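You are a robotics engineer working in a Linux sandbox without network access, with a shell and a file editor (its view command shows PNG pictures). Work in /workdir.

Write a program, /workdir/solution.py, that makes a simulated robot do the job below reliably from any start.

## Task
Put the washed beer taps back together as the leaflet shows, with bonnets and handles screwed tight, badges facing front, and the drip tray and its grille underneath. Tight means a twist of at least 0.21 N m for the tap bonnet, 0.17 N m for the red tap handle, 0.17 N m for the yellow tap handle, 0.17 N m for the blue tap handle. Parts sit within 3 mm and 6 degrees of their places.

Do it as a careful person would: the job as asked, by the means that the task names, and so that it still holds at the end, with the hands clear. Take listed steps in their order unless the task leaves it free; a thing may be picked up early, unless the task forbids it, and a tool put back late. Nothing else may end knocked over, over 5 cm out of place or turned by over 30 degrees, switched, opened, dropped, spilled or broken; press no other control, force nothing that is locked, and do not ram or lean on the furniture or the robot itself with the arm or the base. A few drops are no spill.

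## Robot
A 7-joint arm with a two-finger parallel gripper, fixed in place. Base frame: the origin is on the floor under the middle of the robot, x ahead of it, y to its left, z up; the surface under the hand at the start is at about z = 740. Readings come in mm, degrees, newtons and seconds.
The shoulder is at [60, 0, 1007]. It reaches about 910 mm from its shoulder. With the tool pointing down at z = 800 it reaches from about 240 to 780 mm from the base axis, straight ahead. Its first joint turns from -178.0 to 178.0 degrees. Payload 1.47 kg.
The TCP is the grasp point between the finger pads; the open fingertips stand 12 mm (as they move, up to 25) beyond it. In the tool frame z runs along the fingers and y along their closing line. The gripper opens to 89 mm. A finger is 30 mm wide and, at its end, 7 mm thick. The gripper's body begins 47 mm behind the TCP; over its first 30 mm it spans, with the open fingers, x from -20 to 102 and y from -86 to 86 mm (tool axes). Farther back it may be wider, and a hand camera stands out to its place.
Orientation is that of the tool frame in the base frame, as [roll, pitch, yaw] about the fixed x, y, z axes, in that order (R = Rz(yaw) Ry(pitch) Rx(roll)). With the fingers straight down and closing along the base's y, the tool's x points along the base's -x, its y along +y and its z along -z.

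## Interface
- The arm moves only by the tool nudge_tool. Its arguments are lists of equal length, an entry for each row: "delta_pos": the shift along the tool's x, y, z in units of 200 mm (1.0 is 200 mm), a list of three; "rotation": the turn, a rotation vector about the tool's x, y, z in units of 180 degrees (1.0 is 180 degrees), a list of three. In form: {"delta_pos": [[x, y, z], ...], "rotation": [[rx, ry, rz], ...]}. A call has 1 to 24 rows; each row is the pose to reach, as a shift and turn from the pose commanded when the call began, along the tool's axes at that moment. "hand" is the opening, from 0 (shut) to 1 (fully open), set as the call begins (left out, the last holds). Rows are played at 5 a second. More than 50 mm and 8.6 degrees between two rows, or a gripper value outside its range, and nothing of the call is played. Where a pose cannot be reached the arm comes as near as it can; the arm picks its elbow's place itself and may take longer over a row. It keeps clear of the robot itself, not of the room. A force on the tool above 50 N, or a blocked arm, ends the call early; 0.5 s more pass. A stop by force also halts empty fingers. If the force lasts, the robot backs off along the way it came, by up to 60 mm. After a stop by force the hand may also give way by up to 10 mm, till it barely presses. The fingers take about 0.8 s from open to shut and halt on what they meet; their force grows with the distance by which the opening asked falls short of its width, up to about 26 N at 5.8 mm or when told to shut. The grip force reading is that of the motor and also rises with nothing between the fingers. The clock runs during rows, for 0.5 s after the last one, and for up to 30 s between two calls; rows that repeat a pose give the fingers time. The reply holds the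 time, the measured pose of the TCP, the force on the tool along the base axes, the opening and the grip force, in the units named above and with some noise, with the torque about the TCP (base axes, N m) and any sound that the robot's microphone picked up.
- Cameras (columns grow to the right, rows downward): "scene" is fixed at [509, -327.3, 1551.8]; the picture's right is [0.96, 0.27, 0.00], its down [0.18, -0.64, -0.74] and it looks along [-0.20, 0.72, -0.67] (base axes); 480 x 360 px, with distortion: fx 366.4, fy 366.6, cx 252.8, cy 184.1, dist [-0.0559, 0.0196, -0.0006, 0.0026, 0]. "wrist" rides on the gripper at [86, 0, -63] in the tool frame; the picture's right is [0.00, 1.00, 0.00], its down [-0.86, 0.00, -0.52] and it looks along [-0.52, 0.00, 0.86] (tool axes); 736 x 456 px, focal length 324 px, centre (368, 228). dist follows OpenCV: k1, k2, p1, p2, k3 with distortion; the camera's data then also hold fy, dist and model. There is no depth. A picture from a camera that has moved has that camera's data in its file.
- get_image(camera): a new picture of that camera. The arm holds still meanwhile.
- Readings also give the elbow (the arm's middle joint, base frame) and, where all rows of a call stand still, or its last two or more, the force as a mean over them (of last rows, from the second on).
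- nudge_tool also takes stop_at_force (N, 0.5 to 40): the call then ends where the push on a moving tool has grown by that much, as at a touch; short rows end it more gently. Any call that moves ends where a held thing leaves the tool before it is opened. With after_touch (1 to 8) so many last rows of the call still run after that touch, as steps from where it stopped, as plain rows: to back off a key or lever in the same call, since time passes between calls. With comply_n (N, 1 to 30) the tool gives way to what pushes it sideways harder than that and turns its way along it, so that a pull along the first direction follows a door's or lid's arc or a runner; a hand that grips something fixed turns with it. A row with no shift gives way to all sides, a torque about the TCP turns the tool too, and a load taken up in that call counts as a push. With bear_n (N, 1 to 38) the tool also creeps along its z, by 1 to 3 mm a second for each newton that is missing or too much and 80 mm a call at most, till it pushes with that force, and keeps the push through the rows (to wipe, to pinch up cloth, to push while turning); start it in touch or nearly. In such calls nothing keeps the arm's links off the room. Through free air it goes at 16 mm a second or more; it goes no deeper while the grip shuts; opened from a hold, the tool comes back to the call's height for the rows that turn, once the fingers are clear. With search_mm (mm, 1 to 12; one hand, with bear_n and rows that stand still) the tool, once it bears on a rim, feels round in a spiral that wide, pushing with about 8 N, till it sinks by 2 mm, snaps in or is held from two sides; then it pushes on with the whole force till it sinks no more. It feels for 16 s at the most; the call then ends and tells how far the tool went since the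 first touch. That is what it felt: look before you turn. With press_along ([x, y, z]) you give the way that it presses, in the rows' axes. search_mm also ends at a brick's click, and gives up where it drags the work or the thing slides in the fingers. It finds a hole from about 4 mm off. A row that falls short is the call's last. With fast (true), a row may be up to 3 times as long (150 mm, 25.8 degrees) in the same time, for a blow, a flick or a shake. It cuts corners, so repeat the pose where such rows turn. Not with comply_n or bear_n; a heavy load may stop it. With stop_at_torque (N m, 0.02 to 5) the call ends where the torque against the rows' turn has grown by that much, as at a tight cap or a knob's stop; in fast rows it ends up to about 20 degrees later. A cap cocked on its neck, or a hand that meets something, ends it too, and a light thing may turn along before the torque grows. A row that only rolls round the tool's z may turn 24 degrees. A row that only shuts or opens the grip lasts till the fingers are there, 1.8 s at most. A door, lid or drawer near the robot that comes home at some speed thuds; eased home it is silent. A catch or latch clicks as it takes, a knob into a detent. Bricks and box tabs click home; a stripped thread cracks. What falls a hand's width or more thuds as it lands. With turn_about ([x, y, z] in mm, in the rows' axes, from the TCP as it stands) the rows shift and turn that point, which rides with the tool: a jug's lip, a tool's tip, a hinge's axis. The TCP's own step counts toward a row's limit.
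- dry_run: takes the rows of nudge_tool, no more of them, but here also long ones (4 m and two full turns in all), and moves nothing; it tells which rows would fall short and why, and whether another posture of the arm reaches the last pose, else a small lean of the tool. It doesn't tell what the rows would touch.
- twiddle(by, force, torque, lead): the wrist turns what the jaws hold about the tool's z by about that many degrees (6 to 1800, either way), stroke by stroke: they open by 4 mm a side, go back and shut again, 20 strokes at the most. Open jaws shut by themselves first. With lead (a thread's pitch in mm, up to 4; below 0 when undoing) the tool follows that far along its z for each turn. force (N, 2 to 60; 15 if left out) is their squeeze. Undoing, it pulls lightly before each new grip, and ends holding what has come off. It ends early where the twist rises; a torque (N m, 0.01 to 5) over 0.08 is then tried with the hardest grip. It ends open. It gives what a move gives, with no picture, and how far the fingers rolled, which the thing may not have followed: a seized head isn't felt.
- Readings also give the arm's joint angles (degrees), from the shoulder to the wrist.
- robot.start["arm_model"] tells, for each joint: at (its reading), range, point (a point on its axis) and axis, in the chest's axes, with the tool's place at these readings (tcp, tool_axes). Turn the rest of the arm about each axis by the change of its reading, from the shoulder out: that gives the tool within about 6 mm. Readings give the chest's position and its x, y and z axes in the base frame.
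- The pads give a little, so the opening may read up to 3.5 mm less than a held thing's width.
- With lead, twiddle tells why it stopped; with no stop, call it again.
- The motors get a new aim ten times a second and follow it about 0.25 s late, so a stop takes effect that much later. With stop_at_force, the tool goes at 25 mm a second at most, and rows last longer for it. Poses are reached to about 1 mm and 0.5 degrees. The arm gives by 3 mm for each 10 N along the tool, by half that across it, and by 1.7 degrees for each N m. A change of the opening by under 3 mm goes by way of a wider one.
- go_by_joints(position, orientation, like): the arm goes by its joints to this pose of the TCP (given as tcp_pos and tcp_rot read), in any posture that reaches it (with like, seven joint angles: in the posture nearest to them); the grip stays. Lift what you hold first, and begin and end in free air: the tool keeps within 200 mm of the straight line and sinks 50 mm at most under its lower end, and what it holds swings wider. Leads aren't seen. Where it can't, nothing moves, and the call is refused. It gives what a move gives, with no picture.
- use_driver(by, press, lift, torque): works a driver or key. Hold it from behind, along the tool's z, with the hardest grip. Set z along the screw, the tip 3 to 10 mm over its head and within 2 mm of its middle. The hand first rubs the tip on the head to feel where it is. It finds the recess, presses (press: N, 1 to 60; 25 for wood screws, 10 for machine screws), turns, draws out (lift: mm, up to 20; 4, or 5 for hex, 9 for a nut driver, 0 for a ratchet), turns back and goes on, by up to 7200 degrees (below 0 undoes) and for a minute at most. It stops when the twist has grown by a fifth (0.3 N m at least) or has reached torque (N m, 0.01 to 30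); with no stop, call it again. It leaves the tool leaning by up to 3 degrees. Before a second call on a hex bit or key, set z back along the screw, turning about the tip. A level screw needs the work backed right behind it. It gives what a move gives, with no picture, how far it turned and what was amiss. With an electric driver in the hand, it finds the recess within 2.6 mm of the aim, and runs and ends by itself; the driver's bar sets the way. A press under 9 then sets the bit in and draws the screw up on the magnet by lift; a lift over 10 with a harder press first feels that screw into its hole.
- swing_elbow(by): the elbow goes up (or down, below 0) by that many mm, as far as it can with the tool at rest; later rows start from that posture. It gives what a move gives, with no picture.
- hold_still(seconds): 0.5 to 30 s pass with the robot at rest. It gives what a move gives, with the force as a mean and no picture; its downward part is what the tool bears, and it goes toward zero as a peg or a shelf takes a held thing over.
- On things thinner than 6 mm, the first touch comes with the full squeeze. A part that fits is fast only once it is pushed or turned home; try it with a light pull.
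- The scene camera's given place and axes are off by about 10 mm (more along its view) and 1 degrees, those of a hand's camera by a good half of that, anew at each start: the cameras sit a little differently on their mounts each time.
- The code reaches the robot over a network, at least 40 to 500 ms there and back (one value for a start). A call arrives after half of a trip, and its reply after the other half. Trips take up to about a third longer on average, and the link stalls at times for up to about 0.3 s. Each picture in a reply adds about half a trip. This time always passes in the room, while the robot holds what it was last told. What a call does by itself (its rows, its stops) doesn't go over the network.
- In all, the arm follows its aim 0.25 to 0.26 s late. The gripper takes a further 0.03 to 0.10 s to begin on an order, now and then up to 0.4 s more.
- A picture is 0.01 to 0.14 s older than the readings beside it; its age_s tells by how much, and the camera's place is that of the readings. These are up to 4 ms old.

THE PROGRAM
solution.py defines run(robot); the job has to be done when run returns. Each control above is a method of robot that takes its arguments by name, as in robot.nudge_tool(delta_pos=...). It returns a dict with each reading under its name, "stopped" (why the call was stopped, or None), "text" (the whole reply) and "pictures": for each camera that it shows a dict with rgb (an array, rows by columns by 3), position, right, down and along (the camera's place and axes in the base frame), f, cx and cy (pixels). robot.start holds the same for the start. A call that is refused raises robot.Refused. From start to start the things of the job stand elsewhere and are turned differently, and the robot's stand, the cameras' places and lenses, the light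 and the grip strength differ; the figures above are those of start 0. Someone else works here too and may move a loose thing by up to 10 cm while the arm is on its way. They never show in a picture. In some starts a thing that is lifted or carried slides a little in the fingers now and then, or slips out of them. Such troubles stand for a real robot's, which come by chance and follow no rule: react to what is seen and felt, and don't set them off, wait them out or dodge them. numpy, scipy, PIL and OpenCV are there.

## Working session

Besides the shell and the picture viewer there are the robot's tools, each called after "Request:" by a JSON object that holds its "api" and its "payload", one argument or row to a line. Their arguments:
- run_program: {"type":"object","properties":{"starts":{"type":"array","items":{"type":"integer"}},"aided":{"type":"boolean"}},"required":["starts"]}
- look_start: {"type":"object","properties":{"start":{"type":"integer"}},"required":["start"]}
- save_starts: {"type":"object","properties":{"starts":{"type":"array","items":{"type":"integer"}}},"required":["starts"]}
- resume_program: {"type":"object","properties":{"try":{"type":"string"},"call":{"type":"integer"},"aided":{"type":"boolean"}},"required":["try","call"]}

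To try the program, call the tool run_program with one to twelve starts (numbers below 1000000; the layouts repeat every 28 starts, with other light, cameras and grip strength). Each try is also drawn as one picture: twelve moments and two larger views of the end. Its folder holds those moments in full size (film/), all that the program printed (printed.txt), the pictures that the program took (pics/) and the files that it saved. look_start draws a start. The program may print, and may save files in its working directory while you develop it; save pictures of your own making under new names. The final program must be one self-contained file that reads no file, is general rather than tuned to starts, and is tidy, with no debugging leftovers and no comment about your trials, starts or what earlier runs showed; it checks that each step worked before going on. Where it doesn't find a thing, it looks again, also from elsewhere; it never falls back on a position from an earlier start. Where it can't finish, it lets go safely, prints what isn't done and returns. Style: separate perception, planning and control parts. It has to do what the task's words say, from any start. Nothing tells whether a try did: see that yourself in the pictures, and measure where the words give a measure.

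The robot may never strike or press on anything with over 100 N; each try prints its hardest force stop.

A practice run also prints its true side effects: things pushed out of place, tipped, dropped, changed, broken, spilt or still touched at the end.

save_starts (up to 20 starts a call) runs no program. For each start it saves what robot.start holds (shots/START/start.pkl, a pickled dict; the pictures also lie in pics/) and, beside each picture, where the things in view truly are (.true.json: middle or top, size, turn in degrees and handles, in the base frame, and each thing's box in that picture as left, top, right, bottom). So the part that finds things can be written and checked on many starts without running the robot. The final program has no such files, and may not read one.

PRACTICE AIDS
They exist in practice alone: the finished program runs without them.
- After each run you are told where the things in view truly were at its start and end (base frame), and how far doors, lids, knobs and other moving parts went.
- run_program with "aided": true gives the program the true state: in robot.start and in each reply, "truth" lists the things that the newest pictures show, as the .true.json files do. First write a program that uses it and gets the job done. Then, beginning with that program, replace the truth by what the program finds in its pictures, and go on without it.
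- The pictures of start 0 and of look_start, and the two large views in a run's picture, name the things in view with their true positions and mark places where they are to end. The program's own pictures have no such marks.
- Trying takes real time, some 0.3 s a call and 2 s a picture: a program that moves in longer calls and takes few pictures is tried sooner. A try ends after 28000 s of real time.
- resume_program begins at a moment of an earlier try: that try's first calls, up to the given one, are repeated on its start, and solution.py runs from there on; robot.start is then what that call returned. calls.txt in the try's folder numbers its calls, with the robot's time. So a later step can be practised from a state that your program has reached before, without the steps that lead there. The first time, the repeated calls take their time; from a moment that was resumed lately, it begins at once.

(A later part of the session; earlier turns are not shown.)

```bash
cd /workdir; cat src/40_tower.py src/45_things.py src/47_fallen.py
```

```text
# ======================================================================================
# Perception: the tower
# ======================================================================================


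def greyness(tones):
    """1 for metal, black and white things, 0 for wood."""
    return ramp(tones[..., 2] - tones[..., 1], 0.12, 0.32)


def darkness(tones):
    return ramp(-tones[..., 0], 0.7, 1.15)


def dark_lines(tones, width):
    """1 for streaks that are darker than both their sides and under so many cells wide."""
    lightness = np.ascontiguousarray(tones[..., 0])
    return ramp(cv2.morphologyEx(lightness, cv2.MORPH_BLACKHAT, np.ones((width, width), np.uint8)), 0.1, 0.45)


def tower_shape(eye):
    (front, back), side = PLATE_X, PLATE_Y
    edges = [box_outline(eye, (front, -side, 0), (back, side, PLATE_TOP), spacing=6.0)]
    for y in TAP_Y.values():
        edges.append(box_outline(eye, (-SOCKET_HALF[0], y - SOCKET_HALF[1], SOCKET_FOOT + 2),
                                 (SOCKET_HALF[0], y + SOCKET_HALF[1], SOCKET_TOP), spacing=1.5))
        edges.append(flanks(eye, (STUD_X, y, NECK_TOP + 5), (STUD_X, y, STUD_TOP - 2), [STUD_RADIUS] * 2))
    return np.vstack(edges)


def tower_solids(tower, but_stud=None):
    solids = [Solid.block(PLATE_X, (-PLATE_Y, PLATE_Y), (0, PLATE_TOP + 0.5)),
              Solid.block(RAIL_X, (-RAIL_Y[1], RAIL_Y[1]), (0, RAIL_TOP)),
              Solid.rod((0, 0, 0), (0, 0, 14), 40.0), Solid.rod((0, 0, 0), (0, 0, BAR_HEIGHT), COLUMN_RADIUS),
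              Solid.rod((0, -BAR_HALF, BAR_HEIGHT), (0, BAR_HALF, BAR_HEIGHT), BAR_RADIUS)]
    for side in (-1, 1):
        solids.append(Solid.block((PLATE_X[0], RAIL_X[1]), (side * RAIL_Y[0], side * (RAIL_Y[1] + 4)), (0, RAIL_TOP)))
    for tap, y in TAP_Y.items():
        half_x, half_y = SOCKET_HALF
        solids += [Solid.block((-half_x, half_x), (y - half_y, y + half_y), (BAR_HEIGHT, SOCKET_TOP)),
                   Solid.rod((0, y, BAR_HEIGHT), (-40, y, BAR_HEIGHT), 17.0),
                   Solid.rod((0, y, BAR_HEIGHT), (STUD_X - 16, y, BAR_HEIGHT), 13.0),
                   Solid.rod((STUD_X - 8, y, BAR_HEIGHT), (SPOUT_X, y, SPOUT_HEIGHT + 16), 9.0),
                   Solid.rod((SPOUT_X, y, SPOUT_HEIGHT), (SPOUT_X, y, SPOUT_HEIGHT + 22), 8.0)]
        if tap != but_stud:
            solids += [Solid.rod((STUD_X, y, BAR_HEIGHT), (STUD_X, y, NECK_TOP), 10.0),
                       Solid.rod((STUD_X, y, NECK_TOP), (STUD_X, y, STUD_TOP), STUD_RADIUS)]
    return [solid.within(tower) for solid in solids]


def find_tower(view, near=None):
    """A first placement of the tower, from its grey plate and black tray rails, and its score."""
    if near is None:
        plan, yaws = Plan(Frame.flat(0, 0, NOMINAL_BENCH_Z), (-100, 950), (-900, 900), 5.0), range(-90, 91, 5)
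    else:
        plan, yaws = Plan(near, (-330, 90), (-260, 260), 2.0), np.arange(-5, 5.1, 1.0)
    wood = wood_colour(view, plan, 0.1)
    if wood is None:
        return near, 0.0
    tones, seen = plan.draw(view, against_wood(cv2.GaussianBlur(view.rgb, (0, 0), 1.0), wood), 9.0)
    (front, back), side, (inner, outer) = PLATE_X, PLATE_Y, RAIL_Y
    patches = [(0, 1.0, [(front + 6, back - 12, 6 - side, side - 6)]),
               (0, -0.5, [(front, back, side + 8, side + 22)]),
               (0, -0.5, [(front, back, -side - 22, -side - 8)]),
               (0, -0.3, [(front - 16, front - 6, -side, side)]),
               (1, 0.7, [(RAIL_X[0] - 3, RAIL_X[1] + 3, -outer, outer)]),
               (1, 0.7, [(front + 10, RAIL_X[0], inner, outer), (front + 10, RAIL_X[0], -outer, -inner)]),
               (1, -0.7, [(front + 8, RAIL_X[0] - 14, 14 - inner, inner - 14)])]
    return match_patches(plan, [greyness(tones), dark_lines(tones, int(35 / plan.step))], seen, patches, yaws)


def refine_tower(views, rough):
    """The tower's exact frame and the support of its outline, from calibrated views."""
    best = (rough, 0.0)
    for view in views:
        start, score = find_tower(view, rough)
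        if score > 0.6:
            start, _ = fit_shape(views, start, tower_shape, "xyc", reaches=(8, 6, 4))
            best = max(best, fit_shape(views, start, tower_shape, "xyzc", reaches=(4, 3, 2, 2)), key=lambda fit: fit[1])
        if best[1] > 0.6:
            break
    return best


# ======================================================================================
# Perception: the loose things
# ======================================================================================


@dataclass(eq=False)
class Thing:
    """A part. Its frame stands at the middle of its foot; a badge's face looks along -x."""
    kind: str
    frame: Frame
    colour: str = ""
    fitted_at: str = ""
    missed_grips: tuple = ()

    @property
    def name(self):
        return f"{self.colour} {self.kind}".strip()

    @property
    def middle(self):
        return self.frame.outer(HEIGHT[self.kind] / 2 * UP)

    @property
    def axis(self):
        return self.frame.axes[:, 2]

    @property
    def lying(self):
        return abs(self.axis[2]) < 0.7

    @property
    def reversed(self):
        """The same outline the other way round: a badge back to front, anything else end for end."""
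        if self.kind == "badge":
            return replace(self, frame=self.frame @ Frame.flat(0, 0, 0, 180))
        return replace(self, frame=self.frame @ Frame(HEIGHT[self.kind] * UP, turn_by([180, 0, 0])))

    def shape(self, eye):
        if self.kind in RINGS:
            return sleeve_shape(eye, RADIUS[self.kind], HEIGHT[self.kind])
        if self.kind == "badge":
            return badge_shape(eye, with_stem=self.lying)
        return {"bonnet": bonnet_shape, "handle": handle_shape, "tray": tray_shape, "grille": grille_shape}[self.kind](eye)

    @property
    def body(self):
        """Its solids, in its own frame."""
        height = HEIGHT[self.kind]
        if self.kind == "badge":
            return [Solid.rod((-BADGE_HALF, 0, BADGE_CENTRE), (BADGE_HALF, 0, BADGE_CENTRE), RADIUS["badge"]),
                    Solid.block((-5, 5), (-14, 14), (0, 22))]
        if self.kind == "tray":
            x, y = TRAY_HALF
            return ([Solid.block((-x, x), (-y, y), (0, 2))]
                    + [Solid.block((s * x, s * (x - TRAY_WALL)), (-y, y), (0, height)) for s in (-1, 1)]
                    + [Solid.block((-x, x), (s * y, s * (y - TRAY_WALL)), (0, height)) for s in (-1, 1)])
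        if self.kind == "grille":
            (x, y), (long, thick) = GRILLE_HALF, FIN_HALF
            return ([Solid.block((-x, x), (-y, y), (0, GRILLE_TOP))]
                    + [Solid.block((-long, long), (y - thick, y + thick), (0, height)) for y in (-FIN_Y, FIN_Y)])
        return [Solid.rod((0, 0, 0), (0, 0, height), RADIUS[self.kind])]

    @property
    def solids(self):
        return [solid.within(self.frame) for solid in self.body]


def end_rim(eye, height, outward, radius, rounding):
    """The half of an end's rim that belongs to the silhouette; outward is 1 for a top, -1 for a foot."""
    return rounded_rim(eye, height * UP, radius, rounding, far=outward * (eye[2] - height) > 0)


def sleeve_shape(eye, radius, height):
    low, high = 0.8, height - 0.8
    return np.vstack([end_rim(eye, low, -1, radius, 0.8), end_rim(eye, high, 1, radius, 0.8),
                      flanks(eye, low * UP, high * UP, (radius, radius), spacing=1.0)])


def bonnet_shape(eye):
    """From below, its wide bore shows too."""
    outline = sleeve_shape(eye, RADIUS["bonnet"], HEIGHT["bonnet"])
    if eye[2] < -0.2 * np.linalg.norm(eye):
        outline = np.vstack([outline, arc((0, 0, 0), BONNET_BORE, spacing=1.0)])
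    return outline


def handle_shape(eye):
    radius, height = RADIUS["handle"], HEIGHT["handle"]
    return np.vstack([end_rim(eye, height - 5, 1, radius, 5.0), end_rim(eye, 0.8, -1, 8.6, 0.8),
                      flanks(eye, 18 * UP, (height - 8) * UP, (8.3, radius), spacing=2.0),
                      flanks(eye, 2 * UP, 17 * UP, (8.3, 8.3), spacing=2.0)])


def badge_shape(eye, with_stem):
    """The disc is a short sleeve that lies on its side; from the front, its face shows too."""
    disc = Frame(np.array([BADGE_HALF, 0.0, BADGE_CENTRE]), turn_by([0, -90, 0]))
    outline = sleeve_shape(disc.inner(eye), RADIUS["badge"], 2 * BADGE_HALF)[::2]
    if eye[0] < -0.2 * np.linalg.norm(eye):
        outline = np.vstack([outline, arc(2 * BADGE_HALF * UP, RADIUS["badge"] - 1.5, spacing=2.0)])
    outline = np.hstack([disc.outer(outline[:, :3]), outline[:, 3:] @ disc.axes.T])
    outline = outline[(np.abs(outline[:, 1]) > 15) | (outline[:, 2] > BADGE_CENTRE)]
    if with_stem:
        for (x, y), (low, high) in BADGE_STEM:
            box = box_outline(eye, (-x, -y, low), (x, y, high), spacing=1.0, foot=not low)
            outline = np.vstack([outline, box[box[:, 2] < high - 0.1]])
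    return outline


def tray_shape(eye):
    x, y = TRAY_HALF
    return np.vstack([rectangle(x - inset, y - inset, HEIGHT["tray"], corner=8.0) for inset in (0.0, TRAY_WALL)])


def grille_shape(eye):
    x, y = GRILLE_HALF
    return box_outline(eye, (-x, -y, 0.0), (x, y, GRILLE_TOP), spacing=3.0, foot=True)


def paints(tones):
    """How much each pixel shows of each of the taps' colours."""
    redness, blueness = tones[..., 1], tones[..., 2]
    return {"red": ramp(redness, 0.3, 0.5) * ramp(blueness, -0.25, -0.1),
            "yellow": ramp(-blueness, 0.45, 0.7) * ramp(-redness, -0.35, -0.25),
            "blue": ramp(blueness, 0.35, 0.5) * ramp(blueness - redness, 0.55, 0.75)}


def tones_at(views, wood, points):
    """The typical tones of some points in the views that show most of them; wood's if none does."""
    shown = [(view, view.shows(points)) for view in views]
    tones = [np.median(against_wood(view.sample(view.rgb, view.project(points[seen])), wood), axis=0)
             for view, seen in shown if seen.mean() > 0.5]
    return np.median(tones, axis=0) if tones else np.zeros(3)


def name_ring(tones):
    """White is a washer, green a seal and brass a collar."""
    _, redness, blueness = tones
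    return "seal" if redness < -0.3 else "washer" if blueness > 0.1 else "collar"


def round_tops(views, plan, height, radius):
    """Level circles at this height: their middles, each with the views that show it best."""
    circle = arc((0, 0, 0), radius, spacing=0.5)
    votes = np.array([edge_votes(edge_field(view, plan, height), plan, circle) for view in views])
    count = min(3, len(views))
    tops = []
    for point, _ in peaks(plan, best_views(votes, count), 0.58 if count > 1 else 0.5, 1.5 * radius, height):
        column, row = plan.cell(point)
        tops.append((point, [views[i] for i in np.argsort(votes[:, row, column])[-count:]]))
    return tops


def refined(thing, views, free, reaches=(4, 3, 2), pivot=None):
    """The thing, moved onto its outline in the pictures, and that outline's support."""
    frame, support = fit_shape(views, thing.frame, thing.shape, free, reaches, pivot)
    return replace(thing, frame=frame), support


def find_sleeves(views, wood, plan, floor=0.0):
    """The rings and bonnets that stand on a level."""
    def standing(top):
        return Frame(top + (plan.frame.origin[2] + floor - top[2]) * UP, plan.frame.axes)

    found = [refined(Thing("bonnet", standing(top)), best, "xy")
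             for top, best in round_tops(views, plan, floor + HEIGHT["bonnet"], RADIUS["bonnet"] - 0.3)]
    found += [refined(Thing(name_ring(tones_at(best, wood, arc(top, 7.5)[:, :3])), standing(top)), best, "xy")
              for top, best in round_tops(views, plan, floor + HEIGHT["washer"], RADIUS["washer"] - 0.3)]
    return found


def find_handles(views, wood, plan, floor=BOARD_TOP):
    found = []
    for top, best in round_tops(views, plan, floor + HEIGHT["handle"] - 4, RADIUS["handle"] - 0.5):
        paint = paints(tones_at(best, wood, arc(top, 6.0)[:, :3]))
        colour = max(paint, key=paint.get)
        if paint[colour] > 0.5:
            foot = Frame(top - (HEIGHT["handle"] - 4) * UP, plan.frame.axes)
            found.append(refined(Thing("handle", foot, colour), best, "xy"))
    return found


def find_badges(views, wood, plan):
    """The badges in their rack, by the colours of their faces in the views from their front."""
    painted = [paints(against_wood(view.rgb, wood)) for view in views]
    found = []
    for colour in TAP_Y:
        votes, counts = 0.0, 0.0
        for view, paint in zip(views, painted):
            face = cv2.morphologyEx(paint[colour], cv2.MORPH_CLOSE, np.ones((9, 9), np.uint8))
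            layers, seen = zip(*(plan.draw(view, face, RACK_SEAT + BADGE_CENTRE + rise) for rise in (-18, 0, 18)))
            ahead = plan.local[..., 0] - plan.frame.inner(view.eye)[0]
            weight = np.all(seen, axis=0) * ramp(ahead, 20.0, 90.0)
            votes = votes + weight * cv2.blur(np.mean(layers, axis=0), (3, int(36 / plan.step) | 1))
            counts = counts + weight
        fits = [refined(Thing("badge", Frame(point, plan.frame.axes) @ Frame.flat(0, 0, 0, yaw)
                              @ Frame.flat(BADGE_HALF, 0, 0), colour), views, "xyc", (8, 5, 3, 2))
                for point, _ in peaks(plan, votes / (counts + 0.4), 0.25, 30.0, RACK_SEAT)[:4] for yaw in (-10, 10)]
        found += [max(fits, key=lambda fit: fit[1])] if fits else []
    return found


def find_pan(kind, views, wood, plan):
    """The bright tray or the dark grille: the best rectangle of its size, and its outline's support."""
    half, top = (TRAY_HALF, HEIGHT["tray"] - 1) if kind == "tray" else (GRILLE_HALF, GRILLE_TOP - 1)
    tones, seen = zip(*(plan.draw(view, against_wood(view.rgb, wood)[..., 0], top) for view in views))
    count = np.maximum(np.sum(seen, axis=0), 1)
    field = np.sum([edge_field(view, plan, top) for view in views], axis=0) / count
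    dark = cv2.blur(np.sum(np.multiply(tones, seen), axis=0) / count, (25, 25)) < -0.45
    outline = rectangle(*half, 0.0, corner=6.0, spacing=1.0)
    maps = [(yaw, edge_votes(field, plan, outline, yaw) * (dark == (kind == "grille"))) for yaw in np.arange(-90, 90, 2.0)]
    fits = []
    for yaw, votes in sorted(maps, key=lambda entry: -entry[1].max())[:3]:
        point = plan.point(*cv2.minMaxLoc(votes)[3])
        fits.append(refined(Thing(kind, Frame(point, plan.frame.axes @ turn_z(yaw))), views, "xyc"))
    return max(fits, key=lambda fit: fit[1])


# ======================================================================================
# Perception: things that have fallen
# ======================================================================================


def changes(before, after, wood, plan, height):
    """How much of what two rounds of pictures show at each cell is new, and not bare bench."""
    total, count = 0.0, 0.0
    for view in after:
        earlier = min(before, key=lambda other: np.linalg.norm(other.eye - view.eye))
        (old, seen_old), (new, seen_new) = (plan.draw(one, against_wood(one.smooth, wood), height) for one in (earlier, view))
        seen = seen_old & seen_new
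        if np.linalg.norm(earlier.eye - view.eye) < 8.0 and seen.sum() > 100:
            old += np.median((new - old)[seen], axis=0)
            change = np.maximum(np.maximum(new - cv2.dilate(old, None), cv2.erode(old, None) - new), 0)
            change = ramp(np.linalg.norm(change / np.float32([0.25, 0.12, 0.18]), axis=-1), 0.3, 1.0)
            total = total + seen * cv2.blur(change * ramp(oddness(new), 0.5, 1.0), (7, 7))
            count = count + seen
    return total / (count + 0.7) + np.zeros(plan.local.shape[:2])


def resting_frames(kind):
    """The ways in which a part can rest on a level, with its middle over the origin."""
    if kind in PANS:
        return [Frame.flat(0, 0, 0, yaw) for yaw in range(0, 180, 3)]
    half, thick = HEIGHT[kind] / 2, {"badge": BADGE_HALF, "handle": 10.5}.get(kind, RADIUS[kind])
    tips = {"badge": (90, -90), "handle": (87,)}.get(kind, (90,))
    frames = [Frame.flat(0, 0, thick, yaw) @ Frame(np.zeros(3), turn_by([0, tip, 0])) @ Frame.flat(0, 0, -half)
              for tip in tips for yaw in range(0, 180 if kind in RINGS else 360, 8 if kind == "handle" else 12)]
    ends = {"badge": (), "bonnet": (0, 180)}.get(kind, (0,))
    return frames + [Frame(half * UP, turn_by([tip, 0, 0])) @ Frame.flat(0, 0, -half) for tip in ends]


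def find_fallen(thing, views, spot):
    """The best placement of a part near a spot on the bench, however it lies, and its support."""
    reach = TRAY_HALF[1] if thing.kind in PANS else HEIGHT[thing.kind] / 2
    span = 16.0 + 0.6 * reach
    plan, level = Plan(Frame(spot, np.eye(3)), *[(-span - reach - 25, span + reach + 25)] * 2, 1.5), 12.0
    near = np.abs(plan.local).max(axis=-1) < span
    fields = [[cv2.GaussianBlur(layer, (0, 0), 0.7) for layer in edge_field(view, plan, level)] for view in views]
    guesses = []
    for rest, floor in product(resting_frames(thing.kind), (0.0, 5.0, 10.0, 15.0)):
        guess = replace(thing, frame=Frame(spot + floor * UP, np.eye(3)) @ rest)
        votes = []
        for view, field in zip(views, fields):
            outline = guess.shape(guess.frame.inner(view.eye))
            points, ahead = (view.on_level(view.project(guess.frame.outer(outline[:, :3] + step * outline[:, 3:])), spot[2] + level)
                             for step in (0.0, 0.5))
            votes.append(edge_votes(field, plan, np.hstack([(points - spot) * [1, 1, 0], ahead - points])))
        _, score, _, cell = cv2.minMaxLoc(np.where(near, np.mean(votes, axis=0), -1.0))
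        guesses.append((score, replace(guess, frame=Frame(plan.point(*cell) - spot, np.eye(3)) @ guess.frame)))
    fits, tried = [], []
    for _, guess in sorted(guesses, key=lambda entry: -entry[0]):
        if len(fits) < 6 and all(np.linalg.norm(turn_vector(guess.frame.axes @ other.T)) > 20 for other in tried):
            tried.append(guess.frame.axes)
            fits.append(refined(guess, views, "xyzab" + "c" * (thing.kind not in RINGS + SCREWED), (5, 4, 3, 2, 2)))
    return max(fits, key=lambda fit: fit[1])


def upper_skin(thing):
    """Points on the side of a part that is turned up, where its colour shows."""
    kind, frame = thing.kind, thing.frame
    if kind == "badge":
        side = np.sign(frame.axes[2, 0]) if thing.lying else -1.0
        return frame.outer(arc((side * BADGE_HALF, 0, BADGE_CENTRE), 23.0, plane=(1, 2))[:, :3])
    if thing.lying:
        return frame.outer(line(0.35 * HEIGHT[kind] * UP, 0.85 * HEIGHT[kind] * UP, 0.5)[:, :3]) + 0.85 * RADIUS[kind] * UP
    return thing.middle + arc(HEIGHT[kind] / 2 * UP, 0.75 * RADIUS[kind])[:, :3]


def bore_contrast(bonnet, views):
    """How clearly the wide bore shows in a bonnet's foot; middling if no view faces the foot."""
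    bore, contrasts = arc((0, 0, 0), BONNET_BORE, spacing=1.0), []
    for view in views:
        if unit(bonnet.frame.inner(view.eye))[2] < -0.3:
            points, tangents = bonnet.frame.outer(bore[:, :3]), bore[:, 3:] @ bonnet.frame.axes.T
            contrasts.append(np.median(nearest_edges(view, points, tangents, 1.5)[2]))
    return np.median(contrasts) if contrasts else 15.0


def recognised(thing, views, wood):
    """A fitted outline turned the way round that the pictures show; None if its colour is wrong."""
    kind = thing.kind
    if kind in PANS:
        return thing
    if kind != "badge" and abs(thing.axis[2]) > 0.94:
        level = Rotation.align_vectors([np.sign(thing.axis[2]) * UP], [thing.axis])[0].as_matrix() @ thing.frame.axes
        thing = replace(thing, frame=Frame(thing.middle - HEIGHT[kind] / 2 * level[:, 2], level))
    tones = tones_at(views, wood, upper_skin(thing))
    painted = bool(thing.colour) and paints(tones)[thing.colour] > 0.5
    if kind in RINGS:
        right, reverse = name_ring(tones) == kind and oddness(tones) > 0.6, thing.axis[2] < 0
    elif kind == "bonnet":
        right, reverse = greyness(tones) > 0.5, bore_contrast(thing.reversed, views) > bore_contrast(thing, views)
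    elif kind == "badge":
        right, reverse = painted or (tones[0] < -0.55 and greyness(tones) > 0.5), painted != (thing.frame.axes[2, 0] < 0)
    else:
        right, reverse = painted, False
    return (thing.reversed if reverse else thing) if right else None


def in_fingers(thing, view):
    """Where a held thing is, if it has slid or swung between the pads; None if it has not."""
    tool = view.tool
    closing = tool.axes[:, 1]
    upward = unit(UP - closing[2] * closing)
    pads = Frame(tool.outer((fingertip_depth(view.opening) - 6) * UP), np.column_stack([np.cross(closing, upward), closing, upward]))
    _, unmoved = refined(thing, [view], "z", (2,), pads)
    slides = [replace(thing, frame=Frame(thing.frame.origin - slide * upward, thing.frame.axes))
              for slide in np.arange(0.0, min(HEIGHT[thing.kind], 21.0), 4.0)]
    best, support = max((refined(slid, [view], "zb", (4, 3, 2), pads) for slid in slides), key=lambda fit: fit[1])
    change = pads.inverse() @ best.frame @ thing.frame.inverse() @ pads
    moved = abs(change.origin[2]) > 2.0 or np.linalg.norm(turn_vector(change.axes)) > 3.0
    print('      in fingers', change.origin, turn_vector(change.axes), f'{unmoved:.2f} {support:.2f}')
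    return best.frame if moved and support > max(unmoved + 0.1, 0.45) else None
```

```bash
cd /workdir; cat src/48_room.py src/50_scene.py src/60_reach.py
```

```text
# ======================================================================================
# Perception: what else stands on the bench
# ======================================================================================


def never_wood(views, wood, plan, heights):
    """For each height, the cells through which no view sees the bench's wood."""
    points = np.stack([plan.points(height) for height in heights]).reshape(-1, plan.local.shape[1], 3)
    blocked = np.ones(points.shape[:2], bool)
    for view in views:
        odd, pixels = oddness(against_wood(view.smooth, wood)), view.project(points)
        blocked &= (view.sample(odd, pixels) > 0.8) | (view.sample(view.clear, pixels) < 255)
    return blocked.reshape(len(heights), -1, points.shape[1])


def leaflet_shape(eye):
    """Its frame stands at the middle of the bottom edge, and it leans back along x."""
    top = turn_by([0, LEAFLET_LEAN, 0]) @ (LEAFLET_LENGTH * UP)
    left, right = np.array([[0, LEAFLET_HALF, LEAFLET_FOOT], [0, -LEAFLET_HALF, LEAFLET_FOOT]])
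    return np.vstack([line(*ends, spacing=8.0) for ends in ((left, right), (left, left + top), (right, right + top))])


def find_leaflet(views, wood, tower):
    """The board with the leaflet, which stands behind the tower, and its outline's support."""
    plan = Plan(tower, (0, 260), (-480, 280), 3.0)
    blocked = never_wood(views, wood, plan, [0.0])[0]
    half = LEAFLET_HALF
    patches = [(0, 1.0, [(0, 15, -half, half)]), (0, -1.0, [(-15, 0, -half, half)]),
               (0, -0.2, [(0, 20, half + 5, half + 30), (0, 20, -half - 30, -half - 5)])]
    rough, _ = match_patches(plan, [blocked], np.ones_like(blocked), patches, range(-14, 15))
    return max((fit_shape(views, rough @ Frame.flat(0, y, 0), leaflet_shape, "xyc", (8, 5, 3)) for y in (-12, 0, 12)),
               key=lambda fit: fit[1])


def leaflet_solid(leaflet):
    face = leaflet @ Frame(LEAFLET_FOOT * UP, turn_by([0, LEAFLET_LEAN, 0]))
    return Solid.block((0, 120), (-LEAFLET_HALF - 4, LEAFLET_HALF + 4), (-10, LEAFLET_LENGTH + 4)).within(face)


def find_clutter(views, wood, tower, leaflet, things):
    """Blocks that enclose all else that stands on the bench, and spots that lie well on it."""
    plan, heights, tile = Plan(tower, (-400, 200), (-660, 420), 5.0), np.arange(0, 240, 10.0), 6
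    ground = plan.points(0.0)
    tops = 10.0 * np.cumprod(never_wood(views, wood, plan, heights), axis=0).sum(axis=0)

    bare = cv2.morphologyEx(np.uint8(tops == 0), cv2.MORPH_OPEN, np.ones((5, 5), np.uint8))
    outline = max(cv2.findContours(bare, cv2.RETR_EXTERNAL, cv2.CHAIN_APPROX_SIMPLE)[0], key=cv2.contourArea)
    bench = cv2.fillConvexPoly(np.zeros_like(bare), cv2.convexHull(outline), 1)
    from_edge = plan.step * cv2.distanceTransform(bench, cv2.DIST_L2, 3)
    tower_and_shade = Solid.block((PLATE_X[0], 200), (-PLATE_Y, PLATE_Y), (0, 10)).within(tower)
    known = Space([tower_and_shade] + [solid for thing in things for solid in thing.solids])
    before_leaflet = leaflet.frame.inner(ground)[..., 0] < -leaflet.half[0] - 12.0
    taken = np.uint8((tops > 0) & (known.distance(ground + 2 * UP, 20.0) > 10.0) & before_leaflet & (from_edge > 12))
    taken = cv2.morphologyEx(taken, cv2.MORPH_OPEN, np.ones((3, 3), np.uint8)) > 0
    for thing in things:
        if thing.kind in ("handle", "badge") and not thing.fitted_at:
            on_rack = np.linalg.norm((ground - thing.middle)[..., :2], axis=-1) < 110
            tops[on_rack] = np.minimum(tops[on_rack], 20.0)

    blocks = []
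    tiles = np.add.outer(np.arange(len(tops)) // tile * 1000, np.arange(tops.shape[1]) // tile)
    for cells in (taken & (tiles == index) for index in np.unique(tiles[taken])):
        x, y, _ = plan.local[cells].T
        block = Solid.block((x.min() - 3, x.max() + 3), (y.min() - 3, y.max() + 3), (0, tops[cells].max()))
        blocks.append(block.within(tower))
    return blocks, ground[::3, ::3][from_edge[::3, ::3] > 60]


# ======================================================================================
# Perception: the whole scene
# ======================================================================================

WORK_X, WORK_Y = (-345.0, 150.0), (-490.0, 350.0)
GOOD_SUPPORT = 0.5
SURE_SUPPORT = {"badge": 0.48, "tray": 0.55, "grille": 0.55}
STOCK = ([(kind, "", 3) for kind in RINGS + ("bonnet",)] + [("tray", "", 1), ("grille", "", 1)]
         + [(kind, colour, 1) for kind in ("handle", "badge") for colour in TAP_Y])


class Scene:
    """What is known of the bench."""

    def __init__(self, tower, survey, views):
        self.tower, self.floor = tower, tower.origin[2]
        self.survey, self.first_views = survey, views
        colours = [wood_colour(view, Plan(tower, WORK_X, WORK_Y, 4.0), 0.3) for view in views]
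        self.wood = np.median([colour for colour in colours if colour is not None], axis=0)
        self.leaflet = leaflet_solid(find_leaflet(views, self.wood, tower)[0])
        self.things, self.lost, self.clutter, self.spots, self.slots = [], [], [], [], []
        self.take_stock(views)

    def loose(self, kind, colour=""):
        return [thing for thing in self.things
                if thing.kind == kind and thing.colour in ("", colour) and not thing.fitted_at]

    def fitted(self, kind, tap):
        return next((thing for thing in self.things if (thing.kind, thing.fitted_at) == (kind, tap)), None)

    def missing(self):
        return [f"{colour} {kind}".strip() for kind, colour, count in STOCK
                if sum((thing.kind, thing.colour) == (kind, colour) for thing in self.things) < count]

    def lose(self, thing):
        """A thing is no longer where it was taken to be."""
        thing.fitted_at = ""
        self.things.remove(thing)
        self.lost.append(thing)

    def seat(self, kind, tap):
        """Where a part belongs."""
        if kind == "grille":
            tray = self.fitted("tray", tap)
            return (tray.frame if tray else self.seat("tray", tap)) @ Frame.flat(0, 0, SEAT["grille"] - SEAT["tray"])
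        x = {"tray": TRAY_X, "badge": 0.0}.get(kind, STUD_X)
        return self.tower @ Frame.flat(x, TAP_Y.get(tap, 0.0), SEAT[kind])

    def solids(self, without=None, at_tap=None):
        """All obstacles but one thing, and but the stud that is being worked on with its parts."""
        things = [thing for thing in self.things
                  if thing is not without and (thing.fitted_at != at_tap or thing.kind == "badge")]
        return (tower_solids(self.tower, at_tap) + [self.leaflet] + self.clutter
                + [solid for thing in things for solid in thing.solids])

    def supposing(self, thing, frame, fitted_at=""):
        """Copies of the scene and of one of its things, with that thing elsewhere."""
        scene, moved = copy(self), replace(thing, frame=frame, fitted_at=fitted_at)
        scene.things = [moved if other is thing else other for other in self.things]
        return scene, moved

    def free_slots(self, badge):
        return [slot for slot in self.slots
                if all(np.linalg.norm(other.frame.origin - slot.origin) > 20 for other in self.things if other is not badge)]

    def free_spots(self, thing):
        """A few roomy spots on the bench, neither very near to the robot nor far from it."""
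        room = Space(self.solids(thing)).distance(self.spots + 3 * UP, 120.0)
        rating = room - 0.25 * np.abs(np.linalg.norm(self.spots[:, :2], axis=1) - 520)
        chosen = []
        for index in np.argsort(-rating):
            if room[index] > HEIGHT[thing.kind] / 2 + 15 and all(np.linalg.norm(self.spots[index] - spot) > 70 for spot in chosen):
                chosen.append(self.spots[index])
        return chosen[:3]

    def around(self, point, span):
        return Plan(Frame(point * [1, 1, 0] + self.floor * UP, self.tower.axes), (-span, span), (-span, span), 1.5)

    def vacant(self, place, but=None):
        """Whether no known thing is where this one would be."""
        return all(np.linalg.norm(place.middle - other.middle) > 12 for other in self.things if other is not but)

    def spot(self, kinds, views, plan):
        """Loose things of these kinds that stand upright in some views, the clearest first."""
        found = []
        if set(kinds) & {*RINGS, "bonnet"}:
            found += find_sleeves(views, self.wood, plan)
        if "handle" in kinds:
            found += find_handles(views, self.wood, plan)
        if "badge" in kinds:
            found += find_badges(views, self.wood, plan)
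        found += [find_pan(kind, views, self.wood, plan) for kind in PANS if kind in kinds]
        return [thing for thing, support in sorted(found, key=lambda fit: -fit[1])
                if support > GOOD_SUPPORT and thing.kind in kinds]

    def take_stock(self, views):
        """Find the things that are missing so far, and what else stands on the bench."""
        kinds = {name.split()[-1] for name in self.missing()}
        for thing in self.spot(kinds, views, Plan(self.tower, WORK_X, WORK_Y, 1.5)):
            if thing.name in self.missing() and self.vacant(thing):
                self.things.append(thing)
                self.slots += [thing.frame] if thing.kind == "badge" else []
        self.clutter, self.spots = find_clutter(self.first_views, self.wood, self.tower, self.leaflet, self.things)

    def find_again(self, thing, views, span):
        """Bring a loose thing's place up to date; False if the views don't show it within span."""
        free = "xy" if thing.kind in RINGS + SCREWED and not thing.lying else "xyc"
        again, support = refined(thing, views, free, (9, 6, 3, 2), Frame(thing.middle, np.eye(3)))
        if support < GOOD_SUPPORT - 0.1 * thing.lying:
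            found = [one for one in self.spot({thing.kind}, views, self.around(thing.middle, span))
                     if one.name == thing.name and self.vacant(one, thing) and thing.axis[2] > 0.9]
            if not found:
                return False
            again = min(found, key=lambda one: np.linalg.norm(one.middle - thing.middle))
        thing.frame = again.frame
        return True

    def novelties(self, views):
        """The spots on the bench that look different from the first survey, the largest first."""
        plan = Plan(self.tower, (-400, 220), (-560, 420), 1.5)
        news = np.max([changes(self.first_views, views, self.wood, plan, height) for height in (6, 18)], axis=0)
        _, _, stats, middles = cv2.connectedComponentsWithStats(np.uint8(news > 0.45))
        areas = stats[1:, cv2.CC_STAT_AREA]
        return [plan.point(*middles[1 + index]) for index in np.argsort(-areas) if areas[index] > 12]

    def identify(self, thing, views, spot):
        """Whether the views show a lost thing at a spot; if so, it is known again."""
        space = Space(tower_solids(self.tower) + [self.leaflet])
        spot = spot * [1, 1, 0] + self.floor * UP
        views = [view for view in views if view.shows(spot[None])[0]
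                 and space.distance(np.linspace(spot + 10 * UP, view.eye, 80)[3:], 10.0).min() > 0]
        views = sorted(views, key=lambda view: np.linalg.norm(view.eye - spot))[:6]
        if len(views) < 2:
            return False
        found, support = find_fallen(thing, views, spot)
        print('      identify', self.tower.inner(spot), self.tower.inner(found.middle), found.axis, f'{support:.2f}')
        found = support > SURE_SUPPORT.get(thing.kind, 0.64) and self.vacant(found) and recognised(found, views, self.wood)
        if found:
            thing.frame = found.frame
            self.things.append(thing)
        return bool(found)


# ======================================================================================
# Planning: what the arm can reach without touching anything
# ======================================================================================

SHOULDER = np.array([60.0, 0.0, 1007.0])
UPPER_ARM, FOREARM, FOREARM_BEND = 297.7, 351.2, 12.75
WRIST_LENGTH, WRIST_OFFSET = 246.8, 76.0
LONGEST_STRETCH, WIDEST_TWIST = 638.0, 155.0
BODY_MIDDLE, BODY_RADIUS, BODY_TOP = (-100.0, 0.0), 228.0, 1150.0
FULL_OPENING = 89.0
AMPLE, OUT_OF_REACH = 40.0, -99.0


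@dataclass
class Posture:
    """The arm with its elbow up, for one tool pose; swivel, bend and twist are its last joints."""
    neck: np.ndarray
    wrist: np.ndarray
    forearm: np.ndarray
    stretch: float
    swivel: float
    bend: float
    twist: float

    @classmethod
    def of(cls, pose):
        axes, sign = pose.axes, -1 if pose.bent_up else 1
        along = axes[:, 2]
        neck = pose.point - WRIST_LENGTH * along
        outward = heading(bearing(neck - SHOULDER))
        for _ in range(6):
            wrist = neck - WRIST_OFFSET * outward
            span = wrist - SHOULDER
            stretch, side = np.sqrt(span @ span), bearing(span)
            cosine = (FOREARM ** 2 + stretch ** 2 - UPPER_ARM ** 2) / (2 * FOREARM * stretch)
            slope = np.arcsin(span[2] / stretch) - np.arccos(min(cosine, 1.0)) - np.radians(FOREARM_BEND)
            forearm = np.cos(slope) * heading(side) + np.sin(slope) * UP
            outward = unit(outward + 2 * sign * unit(forearm - (forearm @ along) * along))
        below = np.sin(slope) * heading(side) - np.cos(slope) * UP
        swivel = bearing([sign * along @ below, sign * along @ heading(side + 90)])
        twist = bearing([outward @ axes[:, 0], -outward @ axes[:, 1]])
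        level_twist = azimuth(pose.point) - pose.yaw - 180.0
        return cls(neck, wrist, forearm, stretch, swivel, sign * np.degrees(np.arccos(forearm @ along)),
                   level_twist + wrap(twist - level_twist))

    @property
    def possible(self):
        clear_of_body = np.linalg.norm(self.wrist[:2] - BODY_MIDDLE) > BODY_RADIUS or self.wrist[2] > BODY_TOP
        return (clear_of_body and 200 < self.stretch < LONGEST_STRETCH and abs(self.twist) < WIDEST_TWIST
                and abs(self.swivel) < 125 and (self.bend > 18 or self.bend < -6))

    @property
    def joints(self):
        return [azimuth(self.wrist), -10.0, 0.0, 100.0, self.swivel, self.bend, self.twist]

    @property
    def balls(self):
        centres = [(self.neck + self.wrist) / 2] + [self.wrist - back * self.forearm for back in range(0, 250, 60)]
        return np.column_stack([centres, np.full(len(centres), 62.0)])


def azimuth(point):
    return bearing(point - SHOULDER)


def unwound(pose):
    """The same pose, with the whole turns of its yaw that suit the last joint's range."""
    middle = azimuth(pose.point) - 180.0
    return replace(pose, yaw=middle + wrap(pose.yaw - middle))


@lru_cache(maxsize=None)
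def hand_balls(opening):
    """The fingers and the rest of the hand in the tool's frame, each with a margin."""
    tip, gap = fingertip_depth(opening), opening / 2
    fingers, rest = [], []
    for side in (-1, 1):
        fingers += [Solid.block((-15.5, 15.5), (side * gap, side * (gap + 7)), (tip - 16, tip)).balls(7),
                    Solid.block((-16, 16), (side * gap, side * (gap + 14)), (tip - 48, tip - 15)).balls(7)]
        rest.append(Solid.block((-15, 15), (side * (gap - 8), side * (gap + 42)), (-70, tip - 52)).balls(15))
    rest += [Solid.block((-20, 20), (-50, 50), (-90, -47)).balls(20), Solid.block((-37, 37), (-50, 50), (-160, -80)).balls(37),
             Solid.block((-56, -26), (-17, 17), (-116, -80)).balls(15), Solid.block((70, 102), (-13, 13), (-94, -62)).balls(13),
             Solid.block((30, 80), (-13, 13), (-115, -80)).balls(13), Solid.rod((0, 0, -140), (0, 0, -300), 43).balls(43)]
    return np.vstack(fingers) + [0, 0, 0, 1.0], np.vstack(rest) + [0, 0, 0, 5.0]


class Room:
    """Tells how clear the hand, what it holds and the forearm are of the bench and of some solids."""

    def __init__(self, solids, floor, opening, load=()):
        self.space, self.floor = Space(solids), floor
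        fingers, rest = hand_balls(round(opening))
        self.low = np.vstack([fingers] + [solid.balls(13) for solid in load])
        self.hand = np.vstack([self.low, rest])

    def clearance(self, *poses, strict=True):
        """The least clearance at these poses. The fingers and their load may touch the bench."""
        balls = []
        for pose in poses:
            posture = Posture.of(pose)
            if strict and not posture.possible:
                return OUT_OF_REACH
            balls.append(np.vstack([np.column_stack([pose.frame.outer(self.hand[:, :3]), self.hand[:, 3]]), posture.balls]))
        balls = np.array(balls)
        least = min(AMPLE, (balls[:, len(self.low):, 2] - balls[:, len(self.low):, 3]).min() - self.floor)
        for group in np.split(balls, [len(self.low), len(self.hand)], axis=1):
            distances = self.space.distance(group[..., :3], AMPLE + group[..., 3].max())
            least = min(least, (distances - group[..., 3]).min())
        return float(least)

    def allows(self, start, end, least):
        """Whether the straight way between two poses keeps this clearance."""
        turn = abs(end.yaw - start.yaw) + 2 * np.hypot(end.pitch - start.pitch, end.roll - start.roll)
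        count = int(np.linalg.norm(end.point - start.point) / 14 + turn / 8) + 1
        poses = [start.towards(end, (i + 1) / (count + 1)) for i in range(count)]
        stride = count // 4 + 1
        strict = Posture.of(start).possible
        return all(self.clearance(*poses[first::stride], strict=strict) >= least for first in range(stride))

    def headroom(self, pose):
        return self.clearance(*(pose.raised(rise) for rise in (70, 140, 210, 280)), strict=False)

    def roomy(self, pose):
        return self.clearance(pose, strict=False) > 30.0 and self.headroom(pose) > 14.0

    def perches(self, pose):
        """Poses above and behind a pose, from which it may be approached."""
        inward = -heading(azimuth(pose.point))
        heights = [pose.point[2]] + [z for z in self.floor + np.array([170, 270, 380, 460]) if z > pose.point[2] + 20]
        near = [pose.at_height(z).shifted(pull * inward) for z in heights for pull in (0, 70, 160)][1:]
        if abs(pose.pitch) > 15:
            away = -heading(bearing(pose.axes[:, 2]))
            near += [pose.shifted(back * away + pull * inward + rise * UP)
                     for back in (35, 90, 170) for pull in (0, 0.35 * back, 0.8 * back) for rise in (0, 0.4 * back, back)]
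        return near

    def way_out(self, pose):
        """Small steps from a cramped pose to a roomy one, or None."""
        inward, across = -heading(azimuth(pose.point)), heading(azimuth(pose.point) + 90)
        least = min(2.0, self.clearance(pose, strict=False) - 1.0)

        def at(cell):
            back, side, rise, turn, lean = cell
            return replace(pose.shifted(12.0 * (back * inward + side * across + rise * UP)),
                           yaw=pose.yaw + 6.0 * turn, pitch=pose.pitch + 4.0 * lean)

        origin, steps = (0,) * 5, np.vstack([np.eye(5, dtype=int), -np.eye(5, dtype=int)])
        paths, queue = {origin: [origin]}, [(0.0, origin)]
        while queue and len(paths) < 12000:
            _, cell = heappop(queue)
            for onward in (tuple(cell + step) for step in steps if tuple(cell + step) not in paths):
                gap = self.clearance(at(onward))
                paths[onward] = paths[cell] + [onward]
                if gap > 30.0 and self.roomy(at(onward)):
                    return [at(passed) for passed in paths[onward]]
                if gap >= least:
                    heappush(queue, (0.4 * len(paths[onward]) - gap - 0.8 * onward[0], onward))
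        return None

    def route(self, start, goal):
        """Waypoints of a way to the goal, or None."""
        way = self.open_route(start, goal)
        if way is None:
            ways_out = [[end] if self.roomy(end) else self.way_out(end) or [end] for end in (start, goal)]
            way = self.open_route(ways_out[0][-1], ways_out[1][-1])
            way = way and ways_out[0][1:] + way + ways_out[1][-2::-1]
        return way

    def open_route(self, start, goal):
        """Waypoints of a short way over a few perches, as clear as can be had, or None."""
        hub = SHOULDER * [1, 1, 0] + (self.floor + 430) * UP
        hubs = [replace(start.towards(goal, share), point=hub + 380 * heading(azimuth(start.towards(goal, share).point)))
                for share in (0.0, 0.5, 1.0)]
        nodes = [start, goal] + self.perches(start) + self.perches(goal) + hubs
        gaps = np.array([self.clearance(node, strict=index > 1) for index, node in enumerate(nodes)])
        places = np.array([[*node.point, 1.5 * node.yaw, 2 * node.pitch] for node in nodes])
        for least in (30.0, 14.0, 5.0, 1.0):
            usable = (gaps >= least) | (np.arange(len(nodes)) < 2)
            costs = np.where(np.outer(usable, usable), np.linalg.norm(places[:, None] - places, axis=-1) + 40, 0)
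            for end in (0, 1):
                costs[end] = costs[:, end] = costs[end] ** (1.0 if gaps[end] >= least else 1.3)
            checked = set()
            while True:
                length, before = dijkstra(costs, indices=0, return_predecessors=True)
                if np.isinf(length[1]):
                    break
                path = [1]
                while path[0]:
                    path.insert(0, before[path[0]])
                for a, b in [leg for leg in zip(path, path[1:]) if leg not in checked]:
                    needed = min(least, gaps[a] - 1.5, gaps[b] - 1.5)
                    if not self.allows(nodes[a], nodes[b], needed):
                        costs[a, b] = costs[b, a] = 0
                        break
                    checked.add((a, b))
                else:
                    return [nodes[index] for index in path[1:]]
        return None
```

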